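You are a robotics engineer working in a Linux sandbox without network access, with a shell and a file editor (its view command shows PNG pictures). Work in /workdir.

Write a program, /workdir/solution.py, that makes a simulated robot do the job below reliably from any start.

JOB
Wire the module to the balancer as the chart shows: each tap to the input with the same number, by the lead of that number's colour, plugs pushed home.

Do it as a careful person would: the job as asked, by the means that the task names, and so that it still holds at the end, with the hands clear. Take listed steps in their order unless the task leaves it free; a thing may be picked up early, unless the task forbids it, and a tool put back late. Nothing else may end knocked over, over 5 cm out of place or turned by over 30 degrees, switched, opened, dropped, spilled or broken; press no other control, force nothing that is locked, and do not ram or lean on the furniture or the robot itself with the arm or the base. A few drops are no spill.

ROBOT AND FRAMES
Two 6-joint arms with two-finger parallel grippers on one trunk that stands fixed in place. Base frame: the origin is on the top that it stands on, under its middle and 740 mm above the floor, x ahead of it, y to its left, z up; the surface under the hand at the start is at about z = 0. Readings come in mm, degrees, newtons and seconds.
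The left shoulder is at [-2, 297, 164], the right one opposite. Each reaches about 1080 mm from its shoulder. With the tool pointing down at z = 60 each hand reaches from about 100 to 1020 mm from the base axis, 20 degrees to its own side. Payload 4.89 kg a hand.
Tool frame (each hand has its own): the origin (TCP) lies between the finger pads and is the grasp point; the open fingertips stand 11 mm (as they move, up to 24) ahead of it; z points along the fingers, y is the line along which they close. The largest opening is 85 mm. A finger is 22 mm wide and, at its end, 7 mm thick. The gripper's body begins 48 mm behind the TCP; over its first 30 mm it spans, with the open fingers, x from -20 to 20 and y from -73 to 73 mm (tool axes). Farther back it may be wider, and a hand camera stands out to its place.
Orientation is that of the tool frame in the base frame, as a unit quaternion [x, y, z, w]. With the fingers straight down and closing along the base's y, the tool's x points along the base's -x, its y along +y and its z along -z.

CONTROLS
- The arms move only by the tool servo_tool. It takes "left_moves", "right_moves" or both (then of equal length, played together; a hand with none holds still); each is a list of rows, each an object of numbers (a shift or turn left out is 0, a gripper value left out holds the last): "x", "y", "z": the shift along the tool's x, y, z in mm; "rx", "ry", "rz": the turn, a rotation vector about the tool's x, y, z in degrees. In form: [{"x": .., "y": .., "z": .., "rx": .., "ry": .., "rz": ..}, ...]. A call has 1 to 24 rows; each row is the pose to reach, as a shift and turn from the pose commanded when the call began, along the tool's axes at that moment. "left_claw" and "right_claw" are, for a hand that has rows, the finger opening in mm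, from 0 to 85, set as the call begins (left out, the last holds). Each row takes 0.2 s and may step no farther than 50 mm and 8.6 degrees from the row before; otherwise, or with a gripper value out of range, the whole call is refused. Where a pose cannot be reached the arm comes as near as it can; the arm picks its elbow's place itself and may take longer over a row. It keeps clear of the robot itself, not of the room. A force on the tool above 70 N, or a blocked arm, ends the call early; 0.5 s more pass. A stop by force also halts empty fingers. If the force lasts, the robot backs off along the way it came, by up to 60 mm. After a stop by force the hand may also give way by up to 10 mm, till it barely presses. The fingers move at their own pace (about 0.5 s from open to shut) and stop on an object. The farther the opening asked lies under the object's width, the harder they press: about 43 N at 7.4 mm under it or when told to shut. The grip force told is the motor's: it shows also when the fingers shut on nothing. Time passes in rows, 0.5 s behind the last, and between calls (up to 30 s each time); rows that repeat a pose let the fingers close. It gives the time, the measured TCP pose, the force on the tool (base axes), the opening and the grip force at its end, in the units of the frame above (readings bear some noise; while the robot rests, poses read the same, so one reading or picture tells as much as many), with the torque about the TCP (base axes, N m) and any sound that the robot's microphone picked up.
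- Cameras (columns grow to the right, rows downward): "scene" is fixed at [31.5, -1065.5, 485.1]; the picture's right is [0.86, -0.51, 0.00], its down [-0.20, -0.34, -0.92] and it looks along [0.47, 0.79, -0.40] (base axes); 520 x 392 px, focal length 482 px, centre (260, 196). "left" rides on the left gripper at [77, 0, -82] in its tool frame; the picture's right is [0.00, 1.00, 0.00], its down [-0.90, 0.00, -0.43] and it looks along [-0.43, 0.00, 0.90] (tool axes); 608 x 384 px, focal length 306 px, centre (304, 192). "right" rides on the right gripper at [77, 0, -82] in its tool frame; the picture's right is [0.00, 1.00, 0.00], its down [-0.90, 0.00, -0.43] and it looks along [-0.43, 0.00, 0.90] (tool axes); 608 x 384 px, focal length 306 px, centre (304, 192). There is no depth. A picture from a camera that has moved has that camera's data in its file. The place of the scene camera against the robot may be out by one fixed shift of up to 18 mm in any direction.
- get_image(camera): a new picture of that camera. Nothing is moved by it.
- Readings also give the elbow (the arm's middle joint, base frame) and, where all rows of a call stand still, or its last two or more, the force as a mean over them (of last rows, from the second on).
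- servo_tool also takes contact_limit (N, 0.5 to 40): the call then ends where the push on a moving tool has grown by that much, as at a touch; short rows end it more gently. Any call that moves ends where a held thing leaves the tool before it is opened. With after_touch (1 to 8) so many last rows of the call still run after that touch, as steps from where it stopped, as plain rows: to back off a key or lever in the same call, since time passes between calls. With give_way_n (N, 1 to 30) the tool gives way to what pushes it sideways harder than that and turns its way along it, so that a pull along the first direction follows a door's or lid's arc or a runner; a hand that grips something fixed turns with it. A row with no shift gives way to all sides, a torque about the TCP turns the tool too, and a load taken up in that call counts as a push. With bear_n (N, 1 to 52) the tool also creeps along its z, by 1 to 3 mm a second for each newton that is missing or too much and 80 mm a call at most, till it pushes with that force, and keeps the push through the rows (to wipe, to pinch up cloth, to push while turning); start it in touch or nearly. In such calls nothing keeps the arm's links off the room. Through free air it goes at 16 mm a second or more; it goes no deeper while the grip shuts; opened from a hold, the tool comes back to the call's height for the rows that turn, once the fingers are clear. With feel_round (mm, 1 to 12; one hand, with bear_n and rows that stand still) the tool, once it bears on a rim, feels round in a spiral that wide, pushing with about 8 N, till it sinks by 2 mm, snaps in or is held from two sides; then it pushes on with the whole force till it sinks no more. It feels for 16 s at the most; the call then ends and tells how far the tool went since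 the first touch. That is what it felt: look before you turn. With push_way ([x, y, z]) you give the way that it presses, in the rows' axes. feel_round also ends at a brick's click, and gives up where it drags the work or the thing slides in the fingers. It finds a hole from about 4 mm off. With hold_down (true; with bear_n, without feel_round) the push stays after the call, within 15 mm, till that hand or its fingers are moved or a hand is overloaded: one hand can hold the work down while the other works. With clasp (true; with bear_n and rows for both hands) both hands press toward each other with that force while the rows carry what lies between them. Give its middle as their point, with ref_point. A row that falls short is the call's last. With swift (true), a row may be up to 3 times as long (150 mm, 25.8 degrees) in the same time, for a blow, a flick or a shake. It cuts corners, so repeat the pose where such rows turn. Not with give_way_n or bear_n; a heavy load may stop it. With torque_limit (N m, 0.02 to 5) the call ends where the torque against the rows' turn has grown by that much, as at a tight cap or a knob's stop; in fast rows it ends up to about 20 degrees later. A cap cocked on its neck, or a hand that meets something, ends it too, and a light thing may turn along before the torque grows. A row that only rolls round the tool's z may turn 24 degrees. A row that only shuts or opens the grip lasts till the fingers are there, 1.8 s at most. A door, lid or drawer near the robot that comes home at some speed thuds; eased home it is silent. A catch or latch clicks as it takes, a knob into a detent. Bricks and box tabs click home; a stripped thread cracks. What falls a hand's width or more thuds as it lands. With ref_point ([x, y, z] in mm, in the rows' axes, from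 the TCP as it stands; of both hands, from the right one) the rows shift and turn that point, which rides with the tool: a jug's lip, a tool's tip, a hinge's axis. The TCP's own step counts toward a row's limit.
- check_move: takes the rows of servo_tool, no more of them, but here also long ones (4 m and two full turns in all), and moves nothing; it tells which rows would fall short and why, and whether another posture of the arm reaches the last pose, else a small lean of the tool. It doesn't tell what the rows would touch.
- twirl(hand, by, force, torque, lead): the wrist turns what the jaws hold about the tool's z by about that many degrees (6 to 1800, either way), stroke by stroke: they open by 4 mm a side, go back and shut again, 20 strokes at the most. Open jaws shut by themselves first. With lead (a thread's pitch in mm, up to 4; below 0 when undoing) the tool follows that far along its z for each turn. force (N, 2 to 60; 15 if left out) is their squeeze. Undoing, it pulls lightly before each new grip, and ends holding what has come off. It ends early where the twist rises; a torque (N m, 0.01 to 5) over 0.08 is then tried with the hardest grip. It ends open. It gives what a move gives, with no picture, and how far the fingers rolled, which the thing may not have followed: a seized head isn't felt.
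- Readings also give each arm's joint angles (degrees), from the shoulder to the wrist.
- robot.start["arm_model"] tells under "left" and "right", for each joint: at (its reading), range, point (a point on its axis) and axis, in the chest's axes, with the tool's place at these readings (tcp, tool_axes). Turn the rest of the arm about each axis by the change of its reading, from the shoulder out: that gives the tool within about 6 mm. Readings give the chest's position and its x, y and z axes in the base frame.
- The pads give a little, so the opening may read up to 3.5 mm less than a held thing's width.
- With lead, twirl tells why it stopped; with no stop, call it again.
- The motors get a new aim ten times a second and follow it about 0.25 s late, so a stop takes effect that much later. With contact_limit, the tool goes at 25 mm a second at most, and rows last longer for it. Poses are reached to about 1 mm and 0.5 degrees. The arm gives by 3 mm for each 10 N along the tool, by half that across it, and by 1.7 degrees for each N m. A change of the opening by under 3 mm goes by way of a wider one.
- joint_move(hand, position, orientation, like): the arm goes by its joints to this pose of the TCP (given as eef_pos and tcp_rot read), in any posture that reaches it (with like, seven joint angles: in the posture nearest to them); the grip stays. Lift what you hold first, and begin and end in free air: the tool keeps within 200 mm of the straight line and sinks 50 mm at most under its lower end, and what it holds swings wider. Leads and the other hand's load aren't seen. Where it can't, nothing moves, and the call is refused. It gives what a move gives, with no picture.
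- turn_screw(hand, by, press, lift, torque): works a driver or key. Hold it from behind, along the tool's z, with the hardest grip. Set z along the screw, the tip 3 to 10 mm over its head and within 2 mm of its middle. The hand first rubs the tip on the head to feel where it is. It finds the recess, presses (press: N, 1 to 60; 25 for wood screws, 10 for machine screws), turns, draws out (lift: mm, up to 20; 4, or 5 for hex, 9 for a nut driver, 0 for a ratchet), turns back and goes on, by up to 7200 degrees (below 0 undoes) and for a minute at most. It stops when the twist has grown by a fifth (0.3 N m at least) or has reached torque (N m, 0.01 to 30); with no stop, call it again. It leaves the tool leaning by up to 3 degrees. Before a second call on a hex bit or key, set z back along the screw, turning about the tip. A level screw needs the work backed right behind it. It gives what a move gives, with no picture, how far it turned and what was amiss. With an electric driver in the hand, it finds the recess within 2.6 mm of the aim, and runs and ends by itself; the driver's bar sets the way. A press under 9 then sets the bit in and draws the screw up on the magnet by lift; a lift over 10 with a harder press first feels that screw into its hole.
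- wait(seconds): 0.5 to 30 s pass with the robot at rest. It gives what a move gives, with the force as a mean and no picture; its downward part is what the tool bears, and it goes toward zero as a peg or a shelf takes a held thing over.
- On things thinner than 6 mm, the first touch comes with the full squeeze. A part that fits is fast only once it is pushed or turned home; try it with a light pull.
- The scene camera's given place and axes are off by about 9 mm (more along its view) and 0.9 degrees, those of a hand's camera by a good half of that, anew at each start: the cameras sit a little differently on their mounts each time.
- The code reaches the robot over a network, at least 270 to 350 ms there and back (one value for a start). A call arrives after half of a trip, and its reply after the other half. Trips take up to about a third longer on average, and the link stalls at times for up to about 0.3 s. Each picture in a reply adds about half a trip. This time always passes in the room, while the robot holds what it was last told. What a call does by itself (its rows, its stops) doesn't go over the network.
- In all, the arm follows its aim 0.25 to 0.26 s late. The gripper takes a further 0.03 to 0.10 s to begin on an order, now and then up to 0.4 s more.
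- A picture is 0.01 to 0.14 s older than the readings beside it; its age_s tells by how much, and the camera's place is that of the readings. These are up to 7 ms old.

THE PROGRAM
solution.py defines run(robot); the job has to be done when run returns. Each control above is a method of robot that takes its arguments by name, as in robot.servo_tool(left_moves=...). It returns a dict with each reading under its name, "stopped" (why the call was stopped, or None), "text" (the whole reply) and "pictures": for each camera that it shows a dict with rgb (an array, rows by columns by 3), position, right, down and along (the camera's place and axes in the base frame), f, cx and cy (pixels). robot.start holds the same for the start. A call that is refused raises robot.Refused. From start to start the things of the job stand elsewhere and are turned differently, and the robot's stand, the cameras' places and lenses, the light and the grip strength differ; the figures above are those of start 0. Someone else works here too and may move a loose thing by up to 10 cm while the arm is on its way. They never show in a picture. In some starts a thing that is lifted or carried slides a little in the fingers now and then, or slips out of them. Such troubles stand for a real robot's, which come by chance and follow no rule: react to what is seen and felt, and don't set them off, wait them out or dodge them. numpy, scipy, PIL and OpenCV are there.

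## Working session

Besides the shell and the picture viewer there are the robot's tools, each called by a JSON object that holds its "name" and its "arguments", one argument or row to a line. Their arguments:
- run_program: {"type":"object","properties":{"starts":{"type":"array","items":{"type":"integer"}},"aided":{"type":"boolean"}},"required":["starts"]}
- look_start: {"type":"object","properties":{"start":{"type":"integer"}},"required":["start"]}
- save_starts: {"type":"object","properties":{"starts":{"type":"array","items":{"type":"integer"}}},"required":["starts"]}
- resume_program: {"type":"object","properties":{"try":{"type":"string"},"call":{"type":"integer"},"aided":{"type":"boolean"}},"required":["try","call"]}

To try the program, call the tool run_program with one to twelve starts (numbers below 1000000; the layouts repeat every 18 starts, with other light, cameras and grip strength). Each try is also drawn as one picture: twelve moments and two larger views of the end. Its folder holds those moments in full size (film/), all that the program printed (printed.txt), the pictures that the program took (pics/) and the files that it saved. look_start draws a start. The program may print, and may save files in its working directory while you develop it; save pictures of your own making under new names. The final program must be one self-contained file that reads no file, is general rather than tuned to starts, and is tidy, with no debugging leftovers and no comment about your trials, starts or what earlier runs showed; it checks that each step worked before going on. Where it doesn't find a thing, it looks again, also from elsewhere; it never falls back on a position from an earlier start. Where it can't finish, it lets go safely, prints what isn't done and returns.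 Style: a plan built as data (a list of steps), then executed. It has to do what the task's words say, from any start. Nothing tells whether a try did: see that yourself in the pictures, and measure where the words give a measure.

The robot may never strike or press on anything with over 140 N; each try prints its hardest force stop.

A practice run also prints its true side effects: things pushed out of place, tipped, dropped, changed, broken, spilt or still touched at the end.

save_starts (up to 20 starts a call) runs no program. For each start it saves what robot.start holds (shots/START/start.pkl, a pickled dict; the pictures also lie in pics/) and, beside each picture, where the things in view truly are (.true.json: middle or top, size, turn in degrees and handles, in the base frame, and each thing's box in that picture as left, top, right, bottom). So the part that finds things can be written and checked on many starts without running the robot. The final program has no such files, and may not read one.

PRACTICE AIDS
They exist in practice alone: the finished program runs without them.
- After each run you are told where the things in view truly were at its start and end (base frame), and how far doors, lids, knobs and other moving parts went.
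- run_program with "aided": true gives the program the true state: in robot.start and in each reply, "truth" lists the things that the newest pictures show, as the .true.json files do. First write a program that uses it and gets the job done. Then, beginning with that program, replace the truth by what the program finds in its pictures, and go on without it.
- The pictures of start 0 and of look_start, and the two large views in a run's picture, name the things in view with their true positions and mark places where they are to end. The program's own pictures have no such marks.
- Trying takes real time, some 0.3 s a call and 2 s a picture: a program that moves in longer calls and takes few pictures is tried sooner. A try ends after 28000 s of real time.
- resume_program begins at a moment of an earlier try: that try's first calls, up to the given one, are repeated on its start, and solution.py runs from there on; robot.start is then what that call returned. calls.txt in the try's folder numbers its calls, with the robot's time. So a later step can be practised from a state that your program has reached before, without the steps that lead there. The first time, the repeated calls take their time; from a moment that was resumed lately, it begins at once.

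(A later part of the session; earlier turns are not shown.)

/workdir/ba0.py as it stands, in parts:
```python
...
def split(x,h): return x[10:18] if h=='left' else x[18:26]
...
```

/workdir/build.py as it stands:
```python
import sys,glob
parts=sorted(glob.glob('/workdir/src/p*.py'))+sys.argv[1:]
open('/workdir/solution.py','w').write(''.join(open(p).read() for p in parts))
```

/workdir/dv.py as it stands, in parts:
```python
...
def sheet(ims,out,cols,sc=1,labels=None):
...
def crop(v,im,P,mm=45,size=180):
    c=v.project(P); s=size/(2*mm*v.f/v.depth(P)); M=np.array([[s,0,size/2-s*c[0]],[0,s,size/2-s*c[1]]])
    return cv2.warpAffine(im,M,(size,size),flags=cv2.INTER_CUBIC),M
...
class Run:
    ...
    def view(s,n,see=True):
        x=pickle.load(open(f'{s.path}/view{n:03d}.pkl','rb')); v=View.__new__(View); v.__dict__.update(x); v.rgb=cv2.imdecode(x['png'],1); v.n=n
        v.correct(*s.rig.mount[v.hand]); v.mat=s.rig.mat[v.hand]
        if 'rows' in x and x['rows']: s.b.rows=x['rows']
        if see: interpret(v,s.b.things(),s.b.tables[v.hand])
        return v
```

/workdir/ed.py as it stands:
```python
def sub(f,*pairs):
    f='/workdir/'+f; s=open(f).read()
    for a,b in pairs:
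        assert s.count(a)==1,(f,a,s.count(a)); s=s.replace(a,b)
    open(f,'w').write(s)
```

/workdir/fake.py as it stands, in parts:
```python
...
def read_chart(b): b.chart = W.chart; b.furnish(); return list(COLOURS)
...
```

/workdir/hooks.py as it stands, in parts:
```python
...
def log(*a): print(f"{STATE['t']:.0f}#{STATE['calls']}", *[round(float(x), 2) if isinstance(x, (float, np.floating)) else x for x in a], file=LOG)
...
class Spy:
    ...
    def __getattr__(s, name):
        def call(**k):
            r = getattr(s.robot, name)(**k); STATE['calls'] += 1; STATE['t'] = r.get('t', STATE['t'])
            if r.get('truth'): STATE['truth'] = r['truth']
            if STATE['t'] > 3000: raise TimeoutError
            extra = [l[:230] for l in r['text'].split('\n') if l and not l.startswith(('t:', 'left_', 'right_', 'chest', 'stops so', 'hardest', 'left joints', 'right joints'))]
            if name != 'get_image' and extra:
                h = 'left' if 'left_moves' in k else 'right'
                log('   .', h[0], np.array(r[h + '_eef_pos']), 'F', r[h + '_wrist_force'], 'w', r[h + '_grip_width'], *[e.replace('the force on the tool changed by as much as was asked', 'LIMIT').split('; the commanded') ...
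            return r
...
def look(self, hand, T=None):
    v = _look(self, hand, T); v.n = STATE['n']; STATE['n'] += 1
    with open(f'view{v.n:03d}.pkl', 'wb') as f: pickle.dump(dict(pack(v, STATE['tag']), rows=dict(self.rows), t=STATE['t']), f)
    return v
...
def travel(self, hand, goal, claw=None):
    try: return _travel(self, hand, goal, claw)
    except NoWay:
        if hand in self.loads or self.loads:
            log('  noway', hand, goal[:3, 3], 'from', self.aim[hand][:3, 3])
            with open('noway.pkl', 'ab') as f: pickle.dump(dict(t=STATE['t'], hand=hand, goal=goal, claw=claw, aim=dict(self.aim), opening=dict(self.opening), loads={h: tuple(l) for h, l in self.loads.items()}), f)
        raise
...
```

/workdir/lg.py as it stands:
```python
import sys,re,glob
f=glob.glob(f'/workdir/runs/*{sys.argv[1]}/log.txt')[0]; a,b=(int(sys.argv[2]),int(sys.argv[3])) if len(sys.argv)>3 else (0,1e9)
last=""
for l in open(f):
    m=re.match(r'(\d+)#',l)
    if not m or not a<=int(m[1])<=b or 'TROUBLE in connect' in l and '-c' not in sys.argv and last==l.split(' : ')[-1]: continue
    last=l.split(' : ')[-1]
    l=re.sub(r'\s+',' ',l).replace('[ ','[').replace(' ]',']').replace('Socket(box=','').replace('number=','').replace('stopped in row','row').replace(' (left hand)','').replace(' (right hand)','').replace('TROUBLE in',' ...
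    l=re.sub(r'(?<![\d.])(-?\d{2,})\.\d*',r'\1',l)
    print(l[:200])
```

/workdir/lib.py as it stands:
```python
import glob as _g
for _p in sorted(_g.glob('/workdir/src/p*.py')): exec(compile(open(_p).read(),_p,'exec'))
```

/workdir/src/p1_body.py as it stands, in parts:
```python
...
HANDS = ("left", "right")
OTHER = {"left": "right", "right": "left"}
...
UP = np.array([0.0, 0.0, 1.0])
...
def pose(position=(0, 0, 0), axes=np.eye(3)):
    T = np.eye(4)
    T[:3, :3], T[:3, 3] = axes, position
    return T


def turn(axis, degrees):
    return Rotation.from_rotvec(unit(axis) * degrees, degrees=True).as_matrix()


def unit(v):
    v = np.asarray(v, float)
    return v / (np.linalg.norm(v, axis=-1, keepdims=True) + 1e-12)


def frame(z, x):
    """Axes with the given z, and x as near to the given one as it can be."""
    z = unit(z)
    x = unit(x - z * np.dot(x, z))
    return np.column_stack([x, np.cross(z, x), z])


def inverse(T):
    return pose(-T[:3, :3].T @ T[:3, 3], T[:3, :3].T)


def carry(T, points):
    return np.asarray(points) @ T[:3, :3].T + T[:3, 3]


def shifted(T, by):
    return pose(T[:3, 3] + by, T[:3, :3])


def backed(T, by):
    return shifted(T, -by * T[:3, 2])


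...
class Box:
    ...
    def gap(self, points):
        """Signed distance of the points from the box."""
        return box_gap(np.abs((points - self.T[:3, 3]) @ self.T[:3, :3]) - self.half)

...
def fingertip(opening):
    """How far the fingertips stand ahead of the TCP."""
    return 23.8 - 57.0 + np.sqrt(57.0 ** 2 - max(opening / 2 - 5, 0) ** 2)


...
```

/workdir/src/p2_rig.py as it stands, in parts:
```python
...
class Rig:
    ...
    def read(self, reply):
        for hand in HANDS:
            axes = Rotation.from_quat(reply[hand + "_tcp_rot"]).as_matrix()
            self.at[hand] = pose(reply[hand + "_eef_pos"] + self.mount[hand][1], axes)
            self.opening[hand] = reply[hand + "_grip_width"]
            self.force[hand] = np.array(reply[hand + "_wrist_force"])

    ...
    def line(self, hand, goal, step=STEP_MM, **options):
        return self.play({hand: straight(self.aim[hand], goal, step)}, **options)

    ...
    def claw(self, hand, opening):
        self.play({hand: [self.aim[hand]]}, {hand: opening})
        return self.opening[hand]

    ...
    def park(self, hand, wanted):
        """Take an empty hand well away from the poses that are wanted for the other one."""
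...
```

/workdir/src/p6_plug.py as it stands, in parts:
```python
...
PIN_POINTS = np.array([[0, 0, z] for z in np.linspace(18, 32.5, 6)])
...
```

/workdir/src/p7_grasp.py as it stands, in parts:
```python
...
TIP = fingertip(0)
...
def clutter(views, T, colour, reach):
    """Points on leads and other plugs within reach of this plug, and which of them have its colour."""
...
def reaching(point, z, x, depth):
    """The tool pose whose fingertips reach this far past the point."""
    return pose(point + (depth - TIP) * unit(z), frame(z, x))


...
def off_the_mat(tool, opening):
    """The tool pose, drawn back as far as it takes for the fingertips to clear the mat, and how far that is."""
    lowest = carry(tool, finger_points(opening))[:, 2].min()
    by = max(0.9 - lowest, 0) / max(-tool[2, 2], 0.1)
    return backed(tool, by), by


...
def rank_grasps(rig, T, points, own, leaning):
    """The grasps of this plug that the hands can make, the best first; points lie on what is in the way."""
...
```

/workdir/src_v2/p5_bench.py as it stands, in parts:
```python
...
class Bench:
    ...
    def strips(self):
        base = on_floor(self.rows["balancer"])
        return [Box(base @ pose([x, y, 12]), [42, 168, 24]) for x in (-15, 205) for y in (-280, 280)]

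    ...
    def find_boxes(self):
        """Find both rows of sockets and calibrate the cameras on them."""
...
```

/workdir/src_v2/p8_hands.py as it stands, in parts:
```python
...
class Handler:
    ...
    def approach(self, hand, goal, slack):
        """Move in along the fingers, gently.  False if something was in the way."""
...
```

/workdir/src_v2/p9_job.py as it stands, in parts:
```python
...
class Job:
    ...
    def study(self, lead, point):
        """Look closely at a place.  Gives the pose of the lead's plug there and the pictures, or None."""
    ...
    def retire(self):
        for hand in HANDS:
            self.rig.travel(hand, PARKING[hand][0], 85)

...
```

```bash
cd /workdir; grep -E "fit|WAY|grasp" runs/016_start1/log.txt | cut -c1-150; grep -E "fit|WAY|grasp" runs/016_start27/log.txt | cut -c1-150;  grep -E "fit|WAY|grasp" runs/016_start45/log.txt | cut -c1-150
```

```text
53#35   fit green [14, 15, 16] [ 395.3 -323.5   15.1] q 0.89 lead 0.05 pin z -0.42 boot z 0.27
53#35 WAY up gap 13.56
53#35 grasp -8.93 [ 378.1 -300.2   19. ] z [-0. -0. -1.]
94#64   fit green [19, 20, 21] [ 393.5 -326.4   16.7] q 0.87 lead 0.05 pin z -0.48 boot z 0.23
94#64 WAY out gap 15.3
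94#64 grasp -6.53 [ 382.8 -304.6   35.3] z [-0. -0. -1.]
135#91   fit green [24, 25, 26] [ 393.6 -326.6   15.7] q 0.91 lead 0.08 pin z -0.45 boot z 0.25
135#91 WAY ends gap 15.24
135#91 grasp 0 [ 394.9 -318.6    2.5] z [-0. -0. -1.]
168#114   fit green [29, 30, 31] [ 394.  -325.2   12.8] q 0.86 lead 0.02 pin z -0.15 boot z 0.23
172#116   fit green [29, 30, 31, 32] [ 394.2 -325.6   12.8] q 0.88 lead 0.02 pin z -0.15 boot z 0.43
176#118   fit green [29, 30, 31, 32, 33] [ 394.  -325.4   13. ] q 0.9 lead 0.04 pin z -0.16 boot z 0.39
176#118 WAY pin gap 14.86
176#118 no grasp
188#124   fit green [34, 35, 36] [ 394.2 -325.8   12.7] q 0.92 lead 0.04 pin z -0.13 boot z 0.37
47#35   fit blue [14, 15, 16] [ 510.8 -425.8   12. ] q 0.91 lead 0.04 pin z -0.11 boot z 0.99
47#35 WAY out gap 9.75
47#35 grasp -7.04 [ 497.9 -446.6   26.7] z [-0. -0. -1.]
87#66   fit blue [19, 20, 21] [ 509.8 -425.9   12.9] q 0.79 lead 0.02 pin z 0.47 boot z 0.88
91#68   fit blue [19, 20, 21, 22] [ 509.3 -426.    12.9] q 0.78 lead 0.02 pin z 0.45 boot z 0.24
96#70   fit blue [19, 20, 21, 22, 23] [ 509.2 -425.8   12.9] q 0.8 lead 0.0 pin z 0.44 boot z 0.18
96#70 WAY ends gap 8.21
96#70 grasp 0 [ 514.5 -433.8    2.5] z [-0. -0. -1.]
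147#112   fit blue [26, 27, 28] [ 498.5 -423.7   38.2] q 0.79 lead 0.03 pin z 0.23 boot z -0.95
49#35   fit blue [14, 15, 16] [ 509.9 -425.5   11. ] q 0.87 lead 0.03 pin z -0.06 boot z 1.0
49#35 WAY ends gap 9.17
49#35 grasp 0 [ 514.2 -434.5    2.5] z [-0. -0. -1.]
83#60   fit blue [19, 20, 21] [ 508.2 -437.1   14.5] q 0.93 lead 0.01 pin z 0.28 boot z -0.96
86#62   fit blue [19, 20, 21, 22] [ 508.2 -437.2   14.1] q 0.92 lead 0.02 pin z 0.29 boot z -0.95
91#64   fit blue [19, 20, 21, 22, 23] [ 507.7 -437.4   14.4] q 0.91 lead 0.01 pin z 0.28 boot z -0.95
91#64 WAY pin gap 7.03
91#64 grasp -5.82 [ 505.4 -467.    20.4] z [-0.6  0.  -0.8]
121#87   fit blue [26, 27, 28] [ 507.3 -438.6   13.6] q 0.84 lead 0.01 pin z 0.48 boot z 0.11
124#89   fit blue [26, 27, 28, 29] [ 507.3 -438.8   13.9] q 0.88 lead 0.02 pin z 0.48 boot z 0.1
128#91   fit blue [26, 27, 28, 29, 30] [ 507.6 -439.    13.2] q 0.89 lead 0.0 pin z 0.5 boot z -0.86
```

```bash
cd /workdir && cat > cw.py <<'EOF'
"""cw.py COLS MM run:x,y,z:n,n,n ...  crops round a point"""
import sys
from dv import *
ims=[];lab=[]
for a in sys.argv[3:]:
    name,p,ns=a.split(':'); name=name if '_' in name else open('cur').read().strip()+'_start'+name
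    r=Run(name); p=np.array([float(x) for x in p.split(',')])
    for n in ns.split(','):
        v=r.view(int(n),False); ims.append(crop(v,v.rgb,p,float(sys.argv[2]),260)[0]); lab.append(f"{name} v{n}")
sheet(ims,'v/a.png',int(sys.argv[1]),1,lab)
EOF
echo 016 > cur; python3 cw.py 6 45 1:385,-322,20:17,18,22,23,27,28 27:500,-430,20:17,18,24,25,26,27 45:500,-432,15:14,15,16,17,18,19,20,21,24,25,26,27
```

```text
(no output)
```

View /workdir/v/a.png

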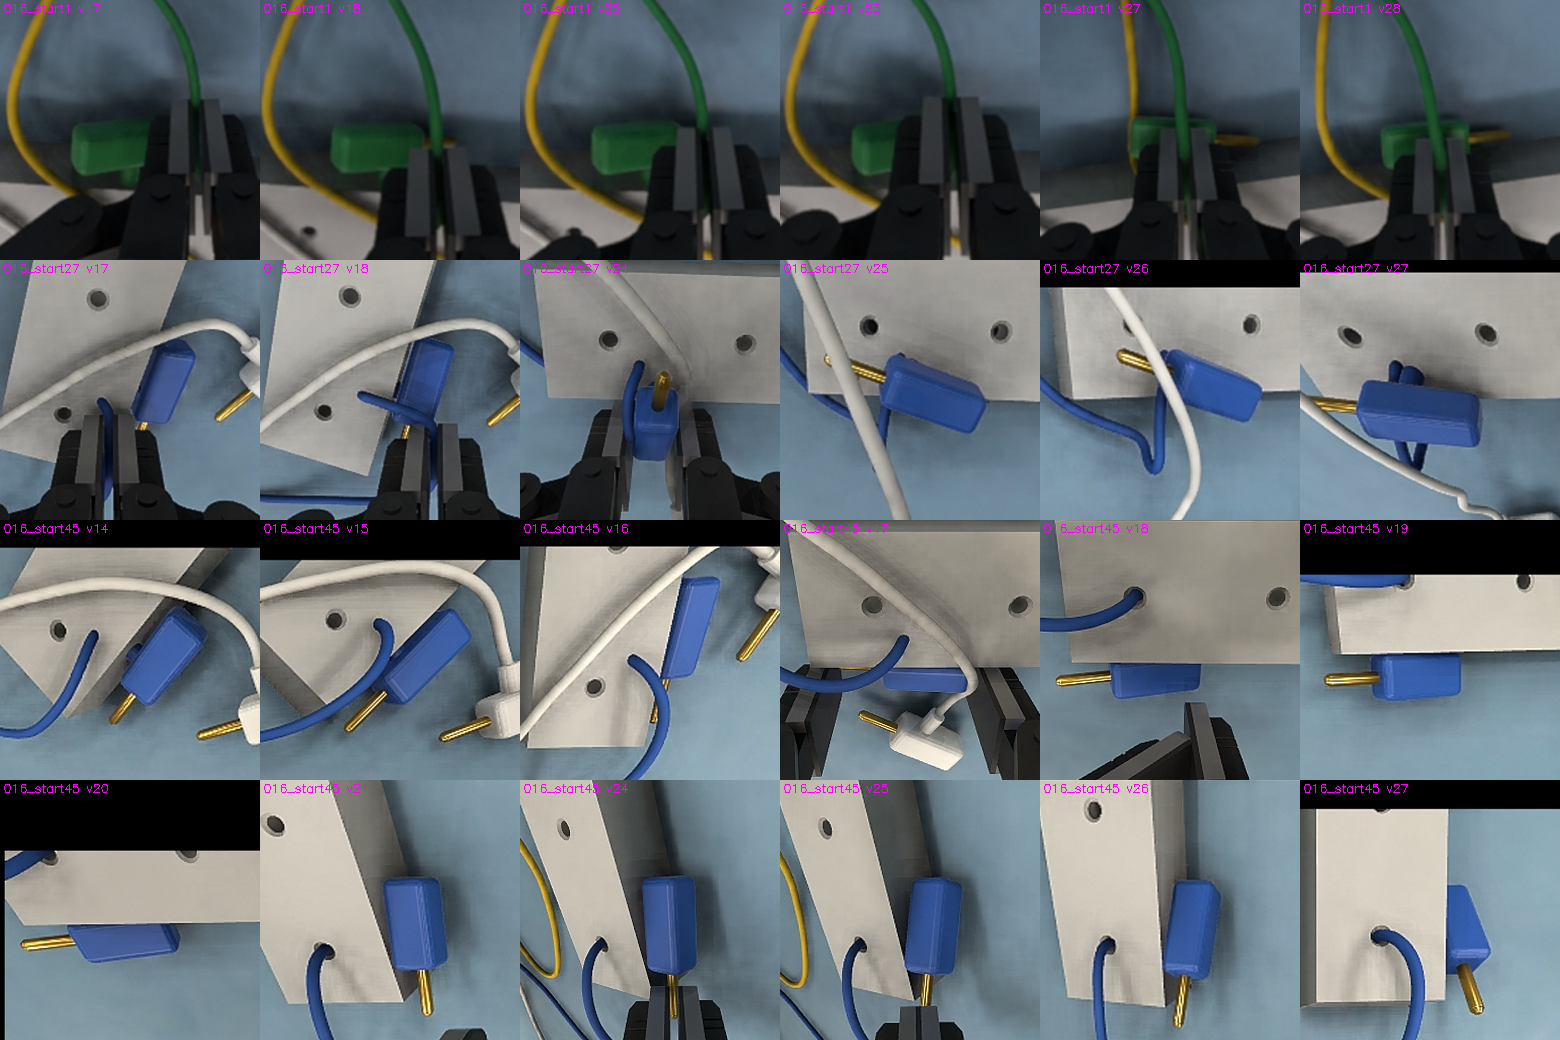

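```bash
cd /workdir && python3 lg.py 015_start8 0 3000 | grep -n "black" | head -3; python3 lg.py 015_start8 0 3000 | awk '/connect ===== black/{p=1} /connect ===== yellow/{p=0} p' | grep -v "label\|module False\|find_module\|study\|PRINT" | head -50; echo; python3 lg.py 015_start12 0 3000 | awk '/connect ===== green/{p=1} /connect ===== blue/{p=0} p' | grep -v "label\|module False\|find_module\|study\|PRINT" | head -60
```

```text
161:1163#556 connect ===== black [module, balancer] stuck None 
168:1188#574 fit black [145, 146, 147] [258 298 40] q 0.76 lead 0.15 pin z -0.99 boot z 0.07 te [0. 0.3 0.9] 
171:1220#588 held black top [148, 149] q 0.81 tip [-0.1 1.6 -1.9] deg 2.13 te [0.3 0.1 -1.] 
1163#556 connect ===== black [module, balancer] stuck None 
1188#574 fit black [145, 146, 147] [258 298 40] q 0.76 lead 0.15 pin z -0.99 boot z 0.07 te [0. 0.3 0.9] 
1188#574 take top left merit 3.23 open 23 slant 6.7  
1202#582 insert module, 0) 
1220#588 held black top [148, 149] q 0.81 tip [-0.1 1.6 -1.9] deg 2.13 te [0.3 0.1 -1.] 
1230#592 . l [425 124 141] F [-0.5, 0.0, 1.2] w 12 heard: snap row 7: LIMIT 
1230#592 pushed True [1. 0.7 1.1] boot -173 
1233#594 connect ===== black [balancer] stuck None 
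1259#613 fit black [155, 156, 157] [515 317 20] q 0.66 lead 0.03 pin z -0.32 boot z -0.05 te [2. 0.1 -0.4] 
1259#613 take lead left merit -7.97 open 13 slant 0.0 anchor [422 124 116] 
1275#622 . l [485 314 52] F [1.6, -0.6, -3.4] w 2.3 row 3: LIMIT 
1275#622 !! take : the plug does not come up 
1275#622 put_down [402 279 3.] 
1276#623 . l [485 314 52] F [4.0, 0.6, -3.8] w 2.3 row 1: LIMIT 
1276#623 !! put_down : the left hand was stopped on its way 
1276#623 !! connect : the plug does not come up 
1276#623 give_up 
1280#625 connect ===== black [balancer] stuck None 
1301#642 fit black [163, 164, 165] [515 317 21] q 0.69 lead 0.03 pin z -0.35 boot z -0.23 te [1.5 0.7 0.2] 
1301#642 take lead left merit -8.4 open 13 slant 0.0 anchor [422 124 116] 
1315#649 . l [487 314 50] F [4.9, 1.6, 0.2] w 2.8 row 3: LIMIT 
1315#649 !! take : the plug does not come up 
1315#649 put_down [402 279 3.] 
1316#650 . l [488 314 50] F [1.6, 0.8, -0.3] w 2.8 row 1: LIMIT 
1316#650 !! put_down : the left hand was stopped on its way 
1316#650 !! connect : the plug does not come up 
1316#650 give_up 
1319#652 connect ===== black [balancer] stuck None 
1338#665 fit black [169, 170, 171] [517 313 19] q 0.69 lead 0.08 pin z -0.62 boot z -0.05 te [1.3 0.4 0.8] 
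1338#665 take top left merit -0.06 open 23 slant 51 anchor [422 124 116] 
1354#672 insert balancer, 0) 
1382#677 held black top [172, 173] q 0.67 tip [2.3 -1.2 -2.4] deg 2.27 te [0.6 -0.1 -0.6] 
1396#685 . l [275 107 91] F [-0.9, 0.4, 1.9] w 12 heard: snap row 7: LIMIT 
1396#685 pushed True [-0.4 0.4 0.6] boot 0 

1311#614 connect ===== green [module, balancer] stuck None 
1329#626 fit green [145, 146, 147] [447 -1.2 15] q 0.9 lead 0.03 pin z -0.05 boot z 0.97 
1329#626 take pin right merit -0.54 open 17 slant 24  
1344#633 hand_over 
1346#634 . r [467 26 79] F [-0.7, 0.0, 0.3] w 0.0 row 1: the held thing left the tool 
1346#634 !! hand_over : the right hand was stopped on its way 
1346#634 give_up 
1349#636 connect ===== green [module, balancer] stuck None 
1374#649 fit green [150, 151, 152] [203 75 6.1] q 0.9 lead 0.09 pin z 0.02 boot z -0.05 
1374#649 take pin left merit 3.06 open 17 slant 0.0  
1394#658 hand_over 
1406#659 receive [293 79 185] 
1410#662 held green pin [153, 154] q 0.82 tip [-0.5 0.9 1.4] deg 3.53 te [0.1 0.1 -0.3] 
1421#669 insert balancer, 5) 
1437#676 held green top [155, 156] q 0.52 tip [0.7 0.1 -1.4] deg 2.01 
1445#679 . r [273 153 86] F [-0.3, -0.8, 1.1] w 13 heard: snap row 7: LIMIT 
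1445#679 pushed True [0. -0. 1.5] boot 0 
1448#681 connect ===== green [module] stuck None 
1464#692 fit green [159, 160, 161] [446 -10 28] q 0.81 lead 0.09 pin z 0.39 boot z -0.28 
1464#692 take lead right merit -6.42 open 19 slant 0.0 anchor [274 153 71] 
1476#698 . r [461 -4.8 71] F [-0.9, 0.6, 0.2] w 2.3 row 3: LIMIT 
1476#698 !! take : the plug does not come up 
1476#698 put_down [402 -44 3.] 
1490#700 . r [397 -27 39] F [-0.3, 0.1, 3.3] w 2.3 row 15: LIMIT 
1493#702 !! connect : the plug does not come up 
1493#702 connect ===== green [module] stuck None 
1508#713 fit green [164, 165, 166] [404 -85 14] q 0.87 lead 0.08 pin z 0.44 boot z 0.38 
1508#713 take pin right merit 0.85 open 17 slant 26 anchor [274 153 71] 
1523#719 hand_over 
1532#721 receive [444 -41 139] 
1536#724 held green pin [167, 168] q 0.77 tip [1.1 0.3 -1.] deg 13 te [0.8 0.4 0.3] 
1550#733 insert module, 5) 
1570#740 held green top [169, 170] q 0.59 tip [-1.4 0.7 0.4] deg 1.39 
1581#745 . l [458 134 132] F [0.1, 1.2, 1.3] w 13 heard: snap row 7: LIMIT 
1581#745 pushed True [0. 0.8 0.4] boot -171 
```

```bash
cd /workdir && python3 - <<'EOF'
from ed import sub
sub('hooks.py',("""            if name != 'get_image' and extra:
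""","""            if 'out of reach' in r['text']:
                with open('reach.pkl', 'ab') as f: pickle.dump(dict(t=STATE['t'], text=extra, at={h: pose(r[h + '_eef_pos'], Rotation.from_quat(r[h + '_tcp_rot']).as_matrix()) for h in HANDS}, w={h: r[h + '_grip_width'] for h in HANDS}), f)
            if name != 'get_image' and extra:
"""))
EOF
cat > e5.py <<'EOF'

import os, re
KNOWN = {1:[('green',(393,-326,17))], 2:[('yellow',(228,-470,10))], 3:[('white',(449,-328,10)),('yellow',(225,-250,12))], 5:[('white',(177,-262,12))], 8:[('black',(515,317,20))], 9:[('blue',(509,-425,13))], 12:[('green',(447,-1,15))]}
_options=grasp_options
def ends_options(T,lead,leaning):
    out=[]; pin=T[:3,2]
    for y,extra in ((pin,0),(unit(pin*[1,1,0.5]),1),(unit(pin*[1,1,0]),2)):
        for lean,side,aside,depth in itertools.product((0,-12,12,-24,24,-36,36),(-1,1),(0,-3,3,-6,6),(9,5)):
            z=turn(y,lean)@frame(y,-UP)[:,0]; x=side*np.cross(y,z)
            tool=reaching(carry(T,[0,0,9])+aside*x,z,x,0); tool=backed(tool,-depth-(TIP-fingertip(50)))
            tool,by=off_the_mat(tool,58)
            if depth-by>2.5: out.append(('body',tool,58,extra+0.4*abs(aside)-0.3*(depth-by)))
    return out
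def hook_options(T,lead,leaning):
    out=[]; pin=T[:3,2]; square,upright=frame(pin,-UP)[:,0],np.degrees(np.arcsin(pin[2]))
    for roll,pitch in itertools.product((0,-12,12,-25,25,-36,36,-46,46),(0,upright,-14,14,-28,28)):
        z=turn(pin,roll)@turn(np.cross(pin,square),pitch)@square
        for along,depth,opening,aside,side in itertools.product((29,32),(3,6),(13,),(0,-2,2,-3.5,3.5),(-1,1)):
            tool=reaching(carry(T,[0,0,along]),z,side*pin,depth)@pose([0,aside,0]); tool,by=off_the_mat(tool,opening)
            held=carry(inverse(tool)@T,PIN_POINTS); hold=np.sort(np.minimum(TIP-held[:,2],5)*(np.abs(held[:,0])<11.5))[-3:]
            if hold.min()>1.2: out.append(('pin',tool,opening,0.5*abs(aside)-0.8*hold.mean()))
    return out
def run(robot):
    global grasp_options
    robot=Spy(robot); job=Job(robot); rig,bench,H=job.rig,job.bench,job.handler
    start=int(re.search(r'start_?(\d+)',os.getcwd())[1])
    job.find_boxes(); job.read_chart()
    order=[['hook','ends','along','wiggle'],['ends','hook','wiggle','along'],['along','wiggle','hook','ends']][start//18%3]
    for colour,p in KNOWN[start%18]:
        lead=[l for l in job.leads if l.colour==colour][0]; p=np.array(p,float)
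        for way in order:
          try:
            found=job.study(lead,p)
            if found is None: log('GONE'); break
            T,views=found; p=T[:3,3]
            strip=min(bench.strips(),key=lambda s:s.gap(T[:3,3])); out=np.array([np.sign(T[0,3]-strip.T[0,3]),0,0.]); along=np.array([0,np.sign(T[1,3]-strip.T[1,3]),0.])
            log('WAY',way,p,'gap',strip.gap(T[:3,3]),'tip',strip.gap(carry(T,[0,0,33])),'v',views[0].n)
            kind={'along':'lead','wiggle':'lead','hook':'pin','ends':'body'}[way]
            grasp_options={'hook':hook_options,'ends':ends_options}.get(way,_options)
            G=[g for g in rank_grasps(rig,T,*clutter(views,T,colour,60),True) if g.kind==kind]
            if not G: log('no grasp'); continue
            g=G[0]; h=g.hand; log('grasp',h,g.merit,'z',np.round(g.T[:3,2],1))
            rig.park(OTHER[h],[g.T,backed(g.T,48)]); rig.travel(h,backed(g.T,48),g.opening)
            f0=rig.force[h]; log('approach',H.approach(h,g.T,6),'width',rig.claw(h,0)); bench.look(h)
            rec=[]; last=0; peak=np.zeros(3)
            def step(goal,limit):
                nonlocal peak
                if rig.opening[h]<0.6: return False
                ok=rig.line(h,goal); F=rig.force[h]-f0; rec.append(f"{np.linalg.norm(F):.0f}"+(f"/{rig.opening[h]:.0f}" if len(rec)%4==0 else ''))
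                peak=max(peak,F,key=np.linalg.norm)
                return np.linalg.norm(F)<limit and not rig.stopped
            if way=='along':
                n=int((84-abs(T[1,3]-strip.T[1,3])+40)/4)
                for k in range(n):
                    if not step(shifted(rig.aim[h],4*along),52): break
            elif way=='wiggle':
                base=rig.aim[h]; rise=0
                for k in range(60):
                    F=np.linalg.norm(rig.force[h]-f0); rise+=np.clip((36-F)*0.3,-4,4)
                    if rise>60 or not step(shifted(base,UP*rise+min(k,12)*np.array([0.5*np.cos(k*0.9),np.sin(k*0.9),0])),62): break
            else:
                for k in range(24):
                    if not step(shifted(rig.aim[h],3*unit(out+0.1*UP)),60): break
            log('pull',' '.join(rec),'peak',peak,'moved',rig.at[h][:3,3]-g.T[:3,3]); bench.look(h)
            F=np.linalg.norm(rig.force[h]-f0); moved=rig.at[h][:3,3]-g.T[:3,3]
            free=F<4 and rig.opening[h]>0.6
            if F>8: rig.line(h,shifted(rig.aim[h],-unit(moved)*0.4*F))
            rig.claw(h,max(g.opening,25)); rig.line(h,backed(rig.aim[h],50))
            if free: log('FREE?'); p=p+moved*[1,1,0]; found=job.study(lead,p); log('then',found and found[0][:3,3]); break
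          except Trouble as t: log('TROUBLE',t)
    job.retire()
EOF
python3 build.py hooks.py e5.py
```

```text
(no output)
```

{"name": "run_program", "arguments": {
  "starts": [1,37,2,38,3,21,5,23,9,45]
}}

```text
start 1: the program ran to its end; ended at 108 s after 70 calls; force stops 0; side effects: none; picture: runs/017_start1/film.png
truly, at the start (base frame, mm): black lead middle [288.0, 301.0, 16.0]; black plug middle [430.0, 251.0, 31.0], turned 90.0 degrees; black plug middle [164.0, 235.0, 7.0], turned 8.0 degrees; brown lead middle [287.0, 331.0, 15.0]; brown plug middle [430.0, 293.0, 31.0], turned 90.0 degrees; red lead middle [269.0, 188.0, 10.0]; red plug middle [356.0, 199.0, 7.0], turned 41.0 degrees; red plug middle [151.0, 150.0, 7.0], turned -149.0 degrees; orange lead middle [298.0, 238.0, 12.0]; orange plug middle [430.0, 209.0, 31.0], turned 90.0 degrees; orange plug middle [185.0, 183.0, 31.0], turned 57.0 degrees; yellow lead middle [377.0, -319.0, 19.0]; yellow plug middle [501.0, -306.0, 7.0], turned 117.0 degrees; yellow plug middle [210.0, -309.0, 31.0], turned 90.0 degrees; green lead middle [318.0, -304.0, 11.0]; green plug middle [397.0, -316.0, 12.0], turned -63.0 degrees
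truly, at the end (base frame, mm): black lead middle [288.0, 301.0, 16.0]; black plug middle [430.0, 251.0, 31.0], turned 90.0 degrees; black plug middle [164.0, 235.0, 7.0], turned 8.0 degrees; brown lead middle [287.0, 331.0, 15.0]; brown plug middle [430.0, 293.0, 31.0], turned 90.0 degrees; brown plug middle [150.0, 283.0, 8.0], turned 55.0 degrees; red lead middle [269.0, 188.0, 10.0]; red plug middle [356.0, 199.0, 7.0], turned 41.0 degrees; red plug middle [151.0, 150.0, 7.0], turned -149.0 degrees; orange lead middle [298.0, 238.0, 12.0]; orange plug middle [430.0, 209.0, 31.0], turned 90.0 degrees; orange plug middle [185.0, 183.0, 31.0], turned 57.0 degrees; yellow lead middle [377.0, -319.0, 19.0]; yellow plug middle [501.0, -306.0, 7.0], turned 147.0 degrees; yellow plug middle [210.0, -309.0, 31.0], turned 91.0 degrees; green lead middle [320.0, -304.0, 14.0]

start 37: the program ran to its end; ended at 153 s after 110 calls; force stops 0; side effects: none; picture: runs/017_start37/film.png
truly, at the start (base frame, mm): black lead middle [288.0, 301.0, 16.0]; black plug middle [430.0, 251.0, 31.0], turned 90.0 degrees; black plug middle [164.0, 235.0, 7.0], turned 8.0 degrees; brown lead middle [287.0, 331.0, 15.0]; brown plug middle [430.0, 293.0, 31.0], turned 90.0 degrees; brown plug middle [150.0, 283.0, 8.0], turned 55.0 degrees; red lead middle [269.0, 188.0, 10.0]; red plug middle [356.0, 199.0, 7.0], turned 41.0 degrees; red plug middle [151.0, 150.0, 7.0], turned -149.0 degrees; orange lead middle [298.0, 238.0, 12.0]; orange plug middle [430.0, 209.0, 31.0], turned 90.0 degrees; orange plug middle [185.0, 183.0, 31.0], turned 57.0 degrees; yellow lead middle [377.0, -319.0, 19.0]; yellow plug middle [501.0, -306.0, 7.0], turned 117.0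 degrees; yellow plug middle [210.0, -309.0, 31.0], turned 90.0 degrees; green lead middle [318.0, -304.0, 11.0]
truly, at the end (base frame, mm): black lead middle [288.0, 301.0, 16.0]; black plug middle [430.0, 251.0, 31.0], turned 90.0 degrees; brown lead middle [287.0, 331.0, 15.0]; brown plug middle [430.0, 293.0, 31.0], turned 90.0 degrees; red lead middle [269.0, 188.0, 10.0]; red plug middle [356.0, 199.0, 7.0], turned 41.0 degrees; orange lead middle [298.0, 238.0, 12.0]; orange plug middle [430.0, 209.0, 31.0], turned 90.0 degrees; yellow lead middle [379.0, -319.0, 20.0]; yellow plug middle [502.0, -305.0, 7.0], turned 122.0 degrees; yellow plug middle [210.0, -309.0, 31.0], turned 87.0 degrees; green lead middle [323.0, -313.0, 15.0]; green plug middle [393.0, -329.0, 17.0], turned -63.0 degrees; green plug middle [293.0, -188.0, 7.0], turned -42.0 degrees; blue lead middle [335.0, -439.0, 7.0]; blue plug middle [477.0, -441.0, 11.0], turned 114.0 degrees

start 2: the program ran to its end; ended at 206 s after 150 calls; force stops 0; side effects: none; picture: runs/017_start2/film.png
truly, at the start (base frame, mm): black lead middle [402.0, 141.0, 15.0]; black plug middle [530.0, 90.0, 7.0], turned 61.0 degrees; black plug middle [236.0, 93.0, 31.0], turned 129.0 degrees; brown lead middle [255.0, 162.0, 5.0]; brown plug middle [373.0, 85.0, 10.0], turned 92.0 degrees; brown plug middle [103.0, 160.0, 7.0], turned -22.0 degrees; red lead middle [407.0, 64.0, 13.0]; red plug middle [538.0, -7.0, 8.0], turned 161.0 degrees; red plug middle [303.0, 39.0, 7.0], turned 160.0 degrees; orange lead middle [314.0, 104.0, 19.0]; orange plug middle [480.0, 59.0, 31.0], turned 90.0 degrees; orange plug middle [215.0, 50.0, 12.0], turned -87.0 degrees; yellow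 lead middle [413.0, -466.0, 24.0]; yellow plug middle [543.0, -459.0, 7.0], turned 5.0 degrees; green lead middle [275.0, -349.0, 42.0]; blue lead middle [329.0, -660.0, 5.0]
truly, at the end (base frame, mm): black lead middle [402.0, 141.0, 15.0]; black plug middle [530.0, 90.0, 7.0], turned 61.0 degrees; black plug middle [236.0, 93.0, 31.0], turned 129.0 degrees; brown lead middle [255.0, 162.0, 5.0]; brown plug middle [373.0, 85.0, 10.0], turned 92.0 degrees; brown plug middle [103.0, 160.0, 7.0], turned -22.0 degrees; red lead middle [407.0, 64.0, 13.0]; red plug middle [538.0, -7.0, 8.0], turned 161.0 degrees; red plug middle [303.0, 39.0, 7.0], turned 160.0 degrees; orange lead middle [314.0, 104.0, 19.0]; orange plug middle [480.0, 59.0, 31.0], turned 90.0 degrees; orange plug middle [215.0, 50.0, 12.0], turned -87.0 degrees; yellow lead middle [392.0, -443.0, 30.0]; yellow plug middle [515.0, -434.0, 7.0], turned 170.0 degrees; green lead middle [275.0, -349.0, 42.0]; green plug middle [326.0, -285.0, 8.0], turned -173.0 degrees

start 38: the program ran to its end; ended at 185 s after 129 calls; force stops 1, the hardest at 74 N; side effects: none; picture: runs/017_start38/film.png
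truly, at the start (base frame, mm): black lead middle [402.0, 141.0, 15.0]; black plug middle [530.0, 90.0, 7.0], turned 61.0 degrees; black plug middle [236.0, 93.0, 31.0], turned 129.0 degrees; brown lead middle [255.0, 162.0, 5.0]; brown plug middle [373.0, 85.0, 10.0], turned 92.0 degrees; red lead middle [407.0, 64.0, 13.0]; red plug middle [538.0, -7.0, 8.0], turned 161.0 degrees; red plug middle [303.0, 39.0, 7.0], turned 160.0 degrees; orange lead middle [314.0, 104.0, 19.0]; orange plug middle [480.0, 59.0, 31.0], turned 90.0 degrees; yellow lead middle [413.0, -466.0, 24.0]; yellow plug middle [543.0, -459.0, 7.0], turned 5.0 degrees; yellow plug middle [229.0, -480.0, 11.0], turned -5.0 degrees; green lead middle [275.0, -349.0, 42.0]; green plug middle [326.0, -285.0, 8.0], turned -173.0 degrees; green plug middle [208.0, -393.0, 8.0], turned 23.0 degrees
truly, at the end (base frame, mm): black lead middle [402.0, 141.0, 15.0]; black plug middle [530.0, 90.0, 7.0], turned 61.0 degrees; black plug middle [236.0, 93.0, 31.0], turned 129.0 degrees; brown lead middle [255.0, 162.0, 5.0]; brown plug middle [373.0, 85.0, 10.0], turned 92.0 degrees; red lead middle [407.0, 64.0, 13.0]; red plug middle [538.0, -7.0, 8.0], turned 161.0 degrees; red plug middle [303.0, 39.0, 7.0], turned 160.0 degrees; orange lead middle [314.0, 104.0, 19.0]; orange plug middle [480.0, 59.0, 31.0], turned 90.0 degrees; orange plug middle [215.0, 50.0, 12.0], turned -87.0 degrees; yellow lead middle [404.0, -460.0, 23.0]; yellow plug middle [531.0, -456.0, 7.0], turned -180.0 degrees; yellow plug middle [230.0, -480.0, 12.0], turned 67.0 degrees; green lead middle [275.0, -349.0, 42.0]; green plug middle [326.0, -285.0, 8.0], turned -173.0 degrees

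start 3: the program ran to its end; ended at 456 s after 312 calls; force stops 2, the hardest at 76 N; side effects: none; picture: runs/017_start3/film.png
truly, at the start (base frame, mm): black lead middle [446.0, 332.0, 22.0]; black plug middle [564.0, 306.0, 7.0], turned -160.0 degrees; black plug middle [260.0, 301.0, 31.0], turned 90.0 degrees; brown lead middle [403.0, 402.0, 8.0]; brown plug middle [485.0, 419.0, 8.0], turned 7.0 degrees; red lead middle [424.0, 182.0, 4.0]; red plug middle [487.0, 171.0, 10.0], turned -26.0 degrees; red plug middle [343.0, 79.0, 7.0], turned 68.0 degrees; orange lead middle [401.0, 321.0, 15.0]; orange plug middle [545.0, 285.0, 7.0], turned -176.0 degrees; orange plug middle [260.0, 259.0, 31.0], turned 89.0 degrees; yellow lead middle [406.0, -256.0, 21.0]; yellow plug middle [531.0, -272.0, 7.0], turned -167.0 degrees; yellow plug middle [223.0, -257.0, 14.0], turned -60.0 degrees; green lead middle [377.0, -213.0, 21.0]; green plug middle [541.0, -188.0, 8.0], turned -133.0 degrees
truly, at the end (base frame, mm): black plug middle [564.0, 306.0, 7.0], turned -160.0 degrees; red lead middle [424.0, 182.0, 4.0]; red plug middle [343.0, 79.0, 7.0], turned 68.0 degrees; orange lead middle [401.0, 321.0, 15.0]; orange plug middle [545.0, 285.0, 7.0], turned -176.0 degrees; orange plug middle [260.0, 259.0, 31.0], turned 89.0 degrees; yellow lead middle [403.0, -246.0, 25.0]; yellow plug middle [526.0, -220.0, 9.0], turned 98.0 degrees; yellow plug middle [229.0, -273.0, 11.0], turned 91.0 degrees; green lead middle [378.0, -211.0, 21.0]; green plug middle [541.0, -187.0, 7.0], turned -132.0 degrees; green plug middle [248.0, -153.0, 8.0], turned -2.0 degrees; blue lead middle [365.0, -421.0, 6.0]; blue plug middle [526.0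, -434.0, 7.0], turned -24.0 degrees; blue plug middle [232.0, -403.0, 7.0], turned -136.0 degrees; white lead middle [312.0, -286.0, 19.0]

start 21: the program ran to its end; ended at 523 s after 342 calls; force stops 0; side effects: none; picture: runs/017_start21/film.png
truly, at the start (base frame, mm): black lead middle [446.0, 332.0, 22.0]; black plug middle [564.0, 306.0, 7.0], turned -160.0 degrees; black plug middle [260.0, 301.0, 31.0], turned 90.0 degrees; brown lead middle [403.0, 402.0, 8.0]; brown plug middle [485.0, 419.0, 8.0], turned 7.0 degrees; brown plug middle [260.0, 343.0, 31.0], turned 90.0 degrees; red lead middle [424.0, 182.0, 4.0]; red plug middle [487.0, 171.0, 10.0], turned -26.0 degrees; red plug middle [343.0, 79.0, 7.0], turned 68.0 degrees; orange lead middle [401.0, 321.0, 15.0]; orange plug middle [545.0, 285.0, 7.0], turned -176.0 degrees; orange plug middle [260.0, 259.0, 31.0], turned 89.0 degrees; yellow lead middle [406.0, -256.0, 21.0]; yellow plug middle [531.0, -272.0, 7.0], turned -167.0 degrees; yellow plug middle [223.0, -257.0, 14.0], turned -60.0 degrees; green lead middle [377.0, -213.0, 21.0]
truly, at the end (base frame, mm): black lead middle [446.0, 332.0, 22.0]; black plug middle [564.0, 306.0, 7.0], turned -160.0 degrees; black plug middle [260.0, 301.0, 31.0], turned 90.0 degrees; brown lead middle [403.0, 402.0, 8.0]; brown plug middle [485.0, 419.0, 8.0], turned 7.0 degrees; brown plug middle [260.0, 343.0, 31.0], turned 90.0 degrees; red lead middle [424.0, 182.0, 4.0]; red plug middle [343.0, 79.0, 7.0], turned 68.0 degrees; orange lead middle [401.0, 321.0, 15.0]; orange plug middle [545.0, 285.0, 7.0], turned -176.0 degrees; orange plug middle [260.0, 259.0, 31.0], turned 89.0 degrees; yellow lead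 middle [386.0, -237.0, 27.0]; yellow plug middle [516.0, -253.0, 9.0], turned -3.0 degrees; yellow plug middle [223.0, -257.0, 15.0], turned -67.0 degrees; green lead middle [376.0, -197.0, 18.0]; green plug middle [544.0, -187.0, 8.0], turned -131.0 degrees

start 5: the program ran to its end; ended at 172 s after 96 calls; force stops 0; side effects: none; picture: runs/017_start5/film.png
truly, at the start (base frame, mm): black lead middle [320.0, 410.0, 12.0]; black plug middle [430.0, 351.0, 31.0], turned 90.0 degrees; black plug middle [210.0, 351.0, 31.0], turned 90.0 degrees; brown lead middle [383.0, 424.0, 10.0]; brown plug middle [490.0, 370.0, 7.0], turned -149.0 degrees; brown plug middle [210.0, 393.0, 31.0], turned 90.0 degrees; red lead middle [367.0, 302.0, 18.0]; red plug middle [359.0, 233.0, 8.0], turned -35.0 degrees; red plug middle [263.0, 280.0, 7.0], turned 25.0 degrees; orange lead middle [370.0, 322.0, 18.0]; orange plug middle [504.0, 297.0, 7.0], turned -111.0 degrees; orange plug middle [210.0, 309.0, 31.0], turned 90.0 degrees; yellow lead middle [271.0, -248.0, 21.0]; yellow plug middle [430.0, -209.0, 31.0], turned 90.0 degrees; yellow plug middle [131.0, -208.0, 7.0], turned -20.0 degrees; green lead middle [272.0, -205.0, 20.0]
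truly, at the end (base frame, mm): black lead middle [320.0, 410.0, 12.0]; black plug middle [430.0, 351.0, 31.0], turned 90.0 degrees; black plug middle [210.0, 351.0, 31.0], turned 90.0 degrees; brown lead middle [383.0, 424.0, 10.0]; brown plug middle [490.0, 370.0, 7.0], turned -149.0 degrees; brown plug middle [210.0, 393.0, 31.0], turned 90.0 degrees; red lead middle [367.0, 302.0, 18.0]; red plug middle [359.0, 233.0, 8.0], turned -35.0 degrees; red plug middle [263.0, 280.0, 7.0], turned 25.0 degrees; orange lead middle [370.0, 322.0, 18.0]; orange plug middle [504.0, 297.0, 7.0], turned -111.0 degrees; orange plug middle [210.0, 309.0, 31.0], turned 90.0 degrees; yellow lead middle [265.0, -252.0, 21.0]; yellow plug middle [430.0, -209.0, 31.0], turned 90.0 degrees; yellow plug middle [107.0, -240.0, 7.0], turned 148.0 degrees; green lead middle [272.0, -205.0, 20.0]

start 23: the program ran to its end; ended at 153 s after 95 calls; force stops 0; side effects: none; picture: runs/017_start23/film.png
truly, at the start (base frame, mm): black lead middle [320.0, 410.0, 12.0]; black plug middle [430.0, 351.0, 31.0], turned 90.0 degrees; black plug middle [210.0, 351.0, 31.0], turned 90.0 degrees; brown lead middle [383.0, 424.0, 10.0]; brown plug middle [490.0, 371.0, 7.0], turned -149.0 degrees; brown plug middle [210.0, 393.0, 31.0], turned 90.0 degrees; red lead middle [367.0, 302.0, 18.0]; red plug middle [359.0, 233.0, 8.0], turned -35.0 degrees; red plug middle [263.0, 280.0, 7.0], turned 25.0 degrees; orange lead middle [370.0, 322.0, 18.0]; orange plug middle [504.0, 297.0, 7.0], turned -111.0 degrees; orange plug middle [210.0, 309.0, 31.0], turned 90.0 degrees; yellow lead middle [271.0, -248.0, 21.0]; yellow plug middle [430.0, -209.0, 31.0], turned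 90.0 degrees; yellow plug middle [131.0, -208.0, 7.0], turned -20.0 degrees; green lead middle [272.0, -205.0, 20.0]
truly, at the end (base frame, mm): black lead middle [320.0, 410.0, 12.0]; black plug middle [430.0, 351.0, 31.0], turned 90.0 degrees; black plug middle [210.0, 351.0, 31.0], turned 90.0 degrees; brown lead middle [383.0, 424.0, 10.0]; brown plug middle [490.0, 371.0, 7.0], turned -149.0 degrees; brown plug middle [210.0, 393.0, 31.0], turned 90.0 degrees; red lead middle [367.0, 302.0, 18.0]; red plug middle [359.0, 233.0, 8.0], turned -35.0 degrees; red plug middle [263.0, 280.0, 7.0], turned 25.0 degrees; orange lead middle [370.0, 322.0, 18.0]; orange plug middle [504.0, 297.0, 7.0], turned -111.0 degrees; orange plug middle [210.0, 309.0, 31.0], turned 90.0 degrees; yellow lead middle [265.0, -249.0, 22.0]; yellow plug middle [430.0, -209.0, 31.0], turned 90.0 degrees; yellow plug middle [109.0, -236.0, 7.0], turned 140.0 degrees; green lead middle [272.0, -205.0, 20.0]

start 9: the program ran to its end; ended at 163 s after 121 calls; force stops 0; side effects: none; picture: runs/017_start9/film.png
truly, at the start (base frame, mm): black lead middle [336.0, 245.0, 16.0]; black plug middle [480.0, 201.0, 31.0], turned 90.0 degrees; black plug middle [191.0, 181.0, 8.0], turned 30.0 degrees; brown lead middle [247.0, 227.0, 16.0]; brown plug middle [363.0, 125.0, 10.0], turned 128.0 degrees; brown plug middle [116.0, 279.0, 7.0], turned -80.0 degrees; red lead middle [359.0, 116.0, 24.0]; red plug middle [523.0, 122.0, 8.0], turned 126.0 degrees; orange lead middle [370.0, 218.0, 12.0]; orange plug middle [480.0, 159.0, 31.0], turned 90.0 degrees; orange plug middle [260.0, 159.0, 31.0], turned 90.0 degrees; yellow lead middle [370.0, -418.0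, 12.0]; yellow plug middle [480.0, -359.0, 31.0], turned 90.0 degrees; yellow plug middle [260.0, -359.0, 31.0], turned 90.0 degrees; green lead middle [416.0, -284.0, 18.0]; green plug middle [568.0, -338.0, 7.0], turned 108.0 degrees
truly, at the end (base frame, mm): black lead middle [336.0, 245.0, 16.0]; black plug middle [480.0, 201.0, 31.0], turned 90.0 degrees; black plug middle [191.0, 181.0, 8.0], turned 30.0 degrees; brown lead middle [247.0, 227.0, 16.0]; brown plug middle [363.0, 125.0, 10.0], turned 128.0 degrees; red lead middle [359.0, 116.0, 24.0]; red plug middle [523.0, 122.0, 8.0], turned 126.0 degrees; orange lead middle [370.0, 218.0, 12.0]; orange plug middle [480.0, 159.0, 31.0], turned 90.0 degrees; orange plug middle [260.0, 159.0, 31.0], turned 90.0 degrees; yellow lead middle [370.0, -418.0, 12.0]; yellow plug middle [480.0, -359.0, 31.0], turned 90.0 degrees; yellow plug middle [260.0, -359.0, 31.0], turned 90.0 degrees; green lead middle [416.0, -284.0, 18.0]; green plug middle [568.0, -338.0, 7.0], turned 108.0 degrees; green plug middle [316.0, -262.0, 7.0], turned -39.0 degrees

start 45: the program ran to its end; ended at 159 s after 115 calls; force stops 0; side effects: none; picture: runs/017_start45/film.png
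truly, at the start (base frame, mm): black lead middle [336.0, 245.0, 16.0]; black plug middle [480.0, 201.0, 31.0], turned 90.0 degrees; black plug middle [191.0, 181.0, 8.0], turned 30.0 degrees; brown lead middle [247.0, 227.0, 16.0]; brown plug middle [363.0, 125.0, 10.0], turned 128.0 degrees; red lead middle [359.0, 116.0, 24.0]; red plug middle [523.0, 122.0, 8.0], turned 126.0 degrees; red plug middle [238.0, 67.0, 10.0], turned -149.0 degrees; orange lead middle [370.0, 218.0, 12.0]; orange plug middle [480.0, 159.0, 31.0], turned 90.0 degrees; yellow lead middle [370.0, -418.0, 12.0]; green lead middle [416.0, -284.0, 18.0]; green plug middle [568.0, -338.0, 7.0], turned 108.0 degrees; blue lead middle [407.0, -490.0, 15.0]; white lead middle [405.0, -445.0, 18.0]; white plug middle [548.0, -414.0, 8.0], turned 155.0 degrees
truly, at the end (base frame, mm): black lead middle [336.0, 245.0, 16.0]; black plug middle [480.0, 201.0, 31.0], turned 90.0 degrees; black plug middle [191.0, 181.0, 8.0], turned 30.0 degrees; brown lead middle [247.0, 227.0, 16.0]; brown plug middle [363.0, 125.0, 10.0], turned 128.0 degrees; red lead middle [359.0, 116.0, 24.0]; red plug middle [523.0, 122.0, 8.0], turned 126.0 degrees; red plug middle [238.0, 67.0, 10.0], turned -149.0 degrees; orange lead middle [370.0, 218.0, 12.0]; orange plug middle [480.0, 159.0, 31.0], turned 90.0 degrees; yellow lead middle [370.0, -418.0, 12.0]; yellow plug middle [480.0, -359.0, 31.0], turned 90.0 degrees; green lead middle [416.0, -284.0, 18.0]; green plug middle [568.0, -338.0, 7.0], turned 108.0 degrees; green plug middle [316.0, -262.0, 7.0], turned -39.0 degrees; blue lead middle [407.0, -489.0, 15.0]
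```

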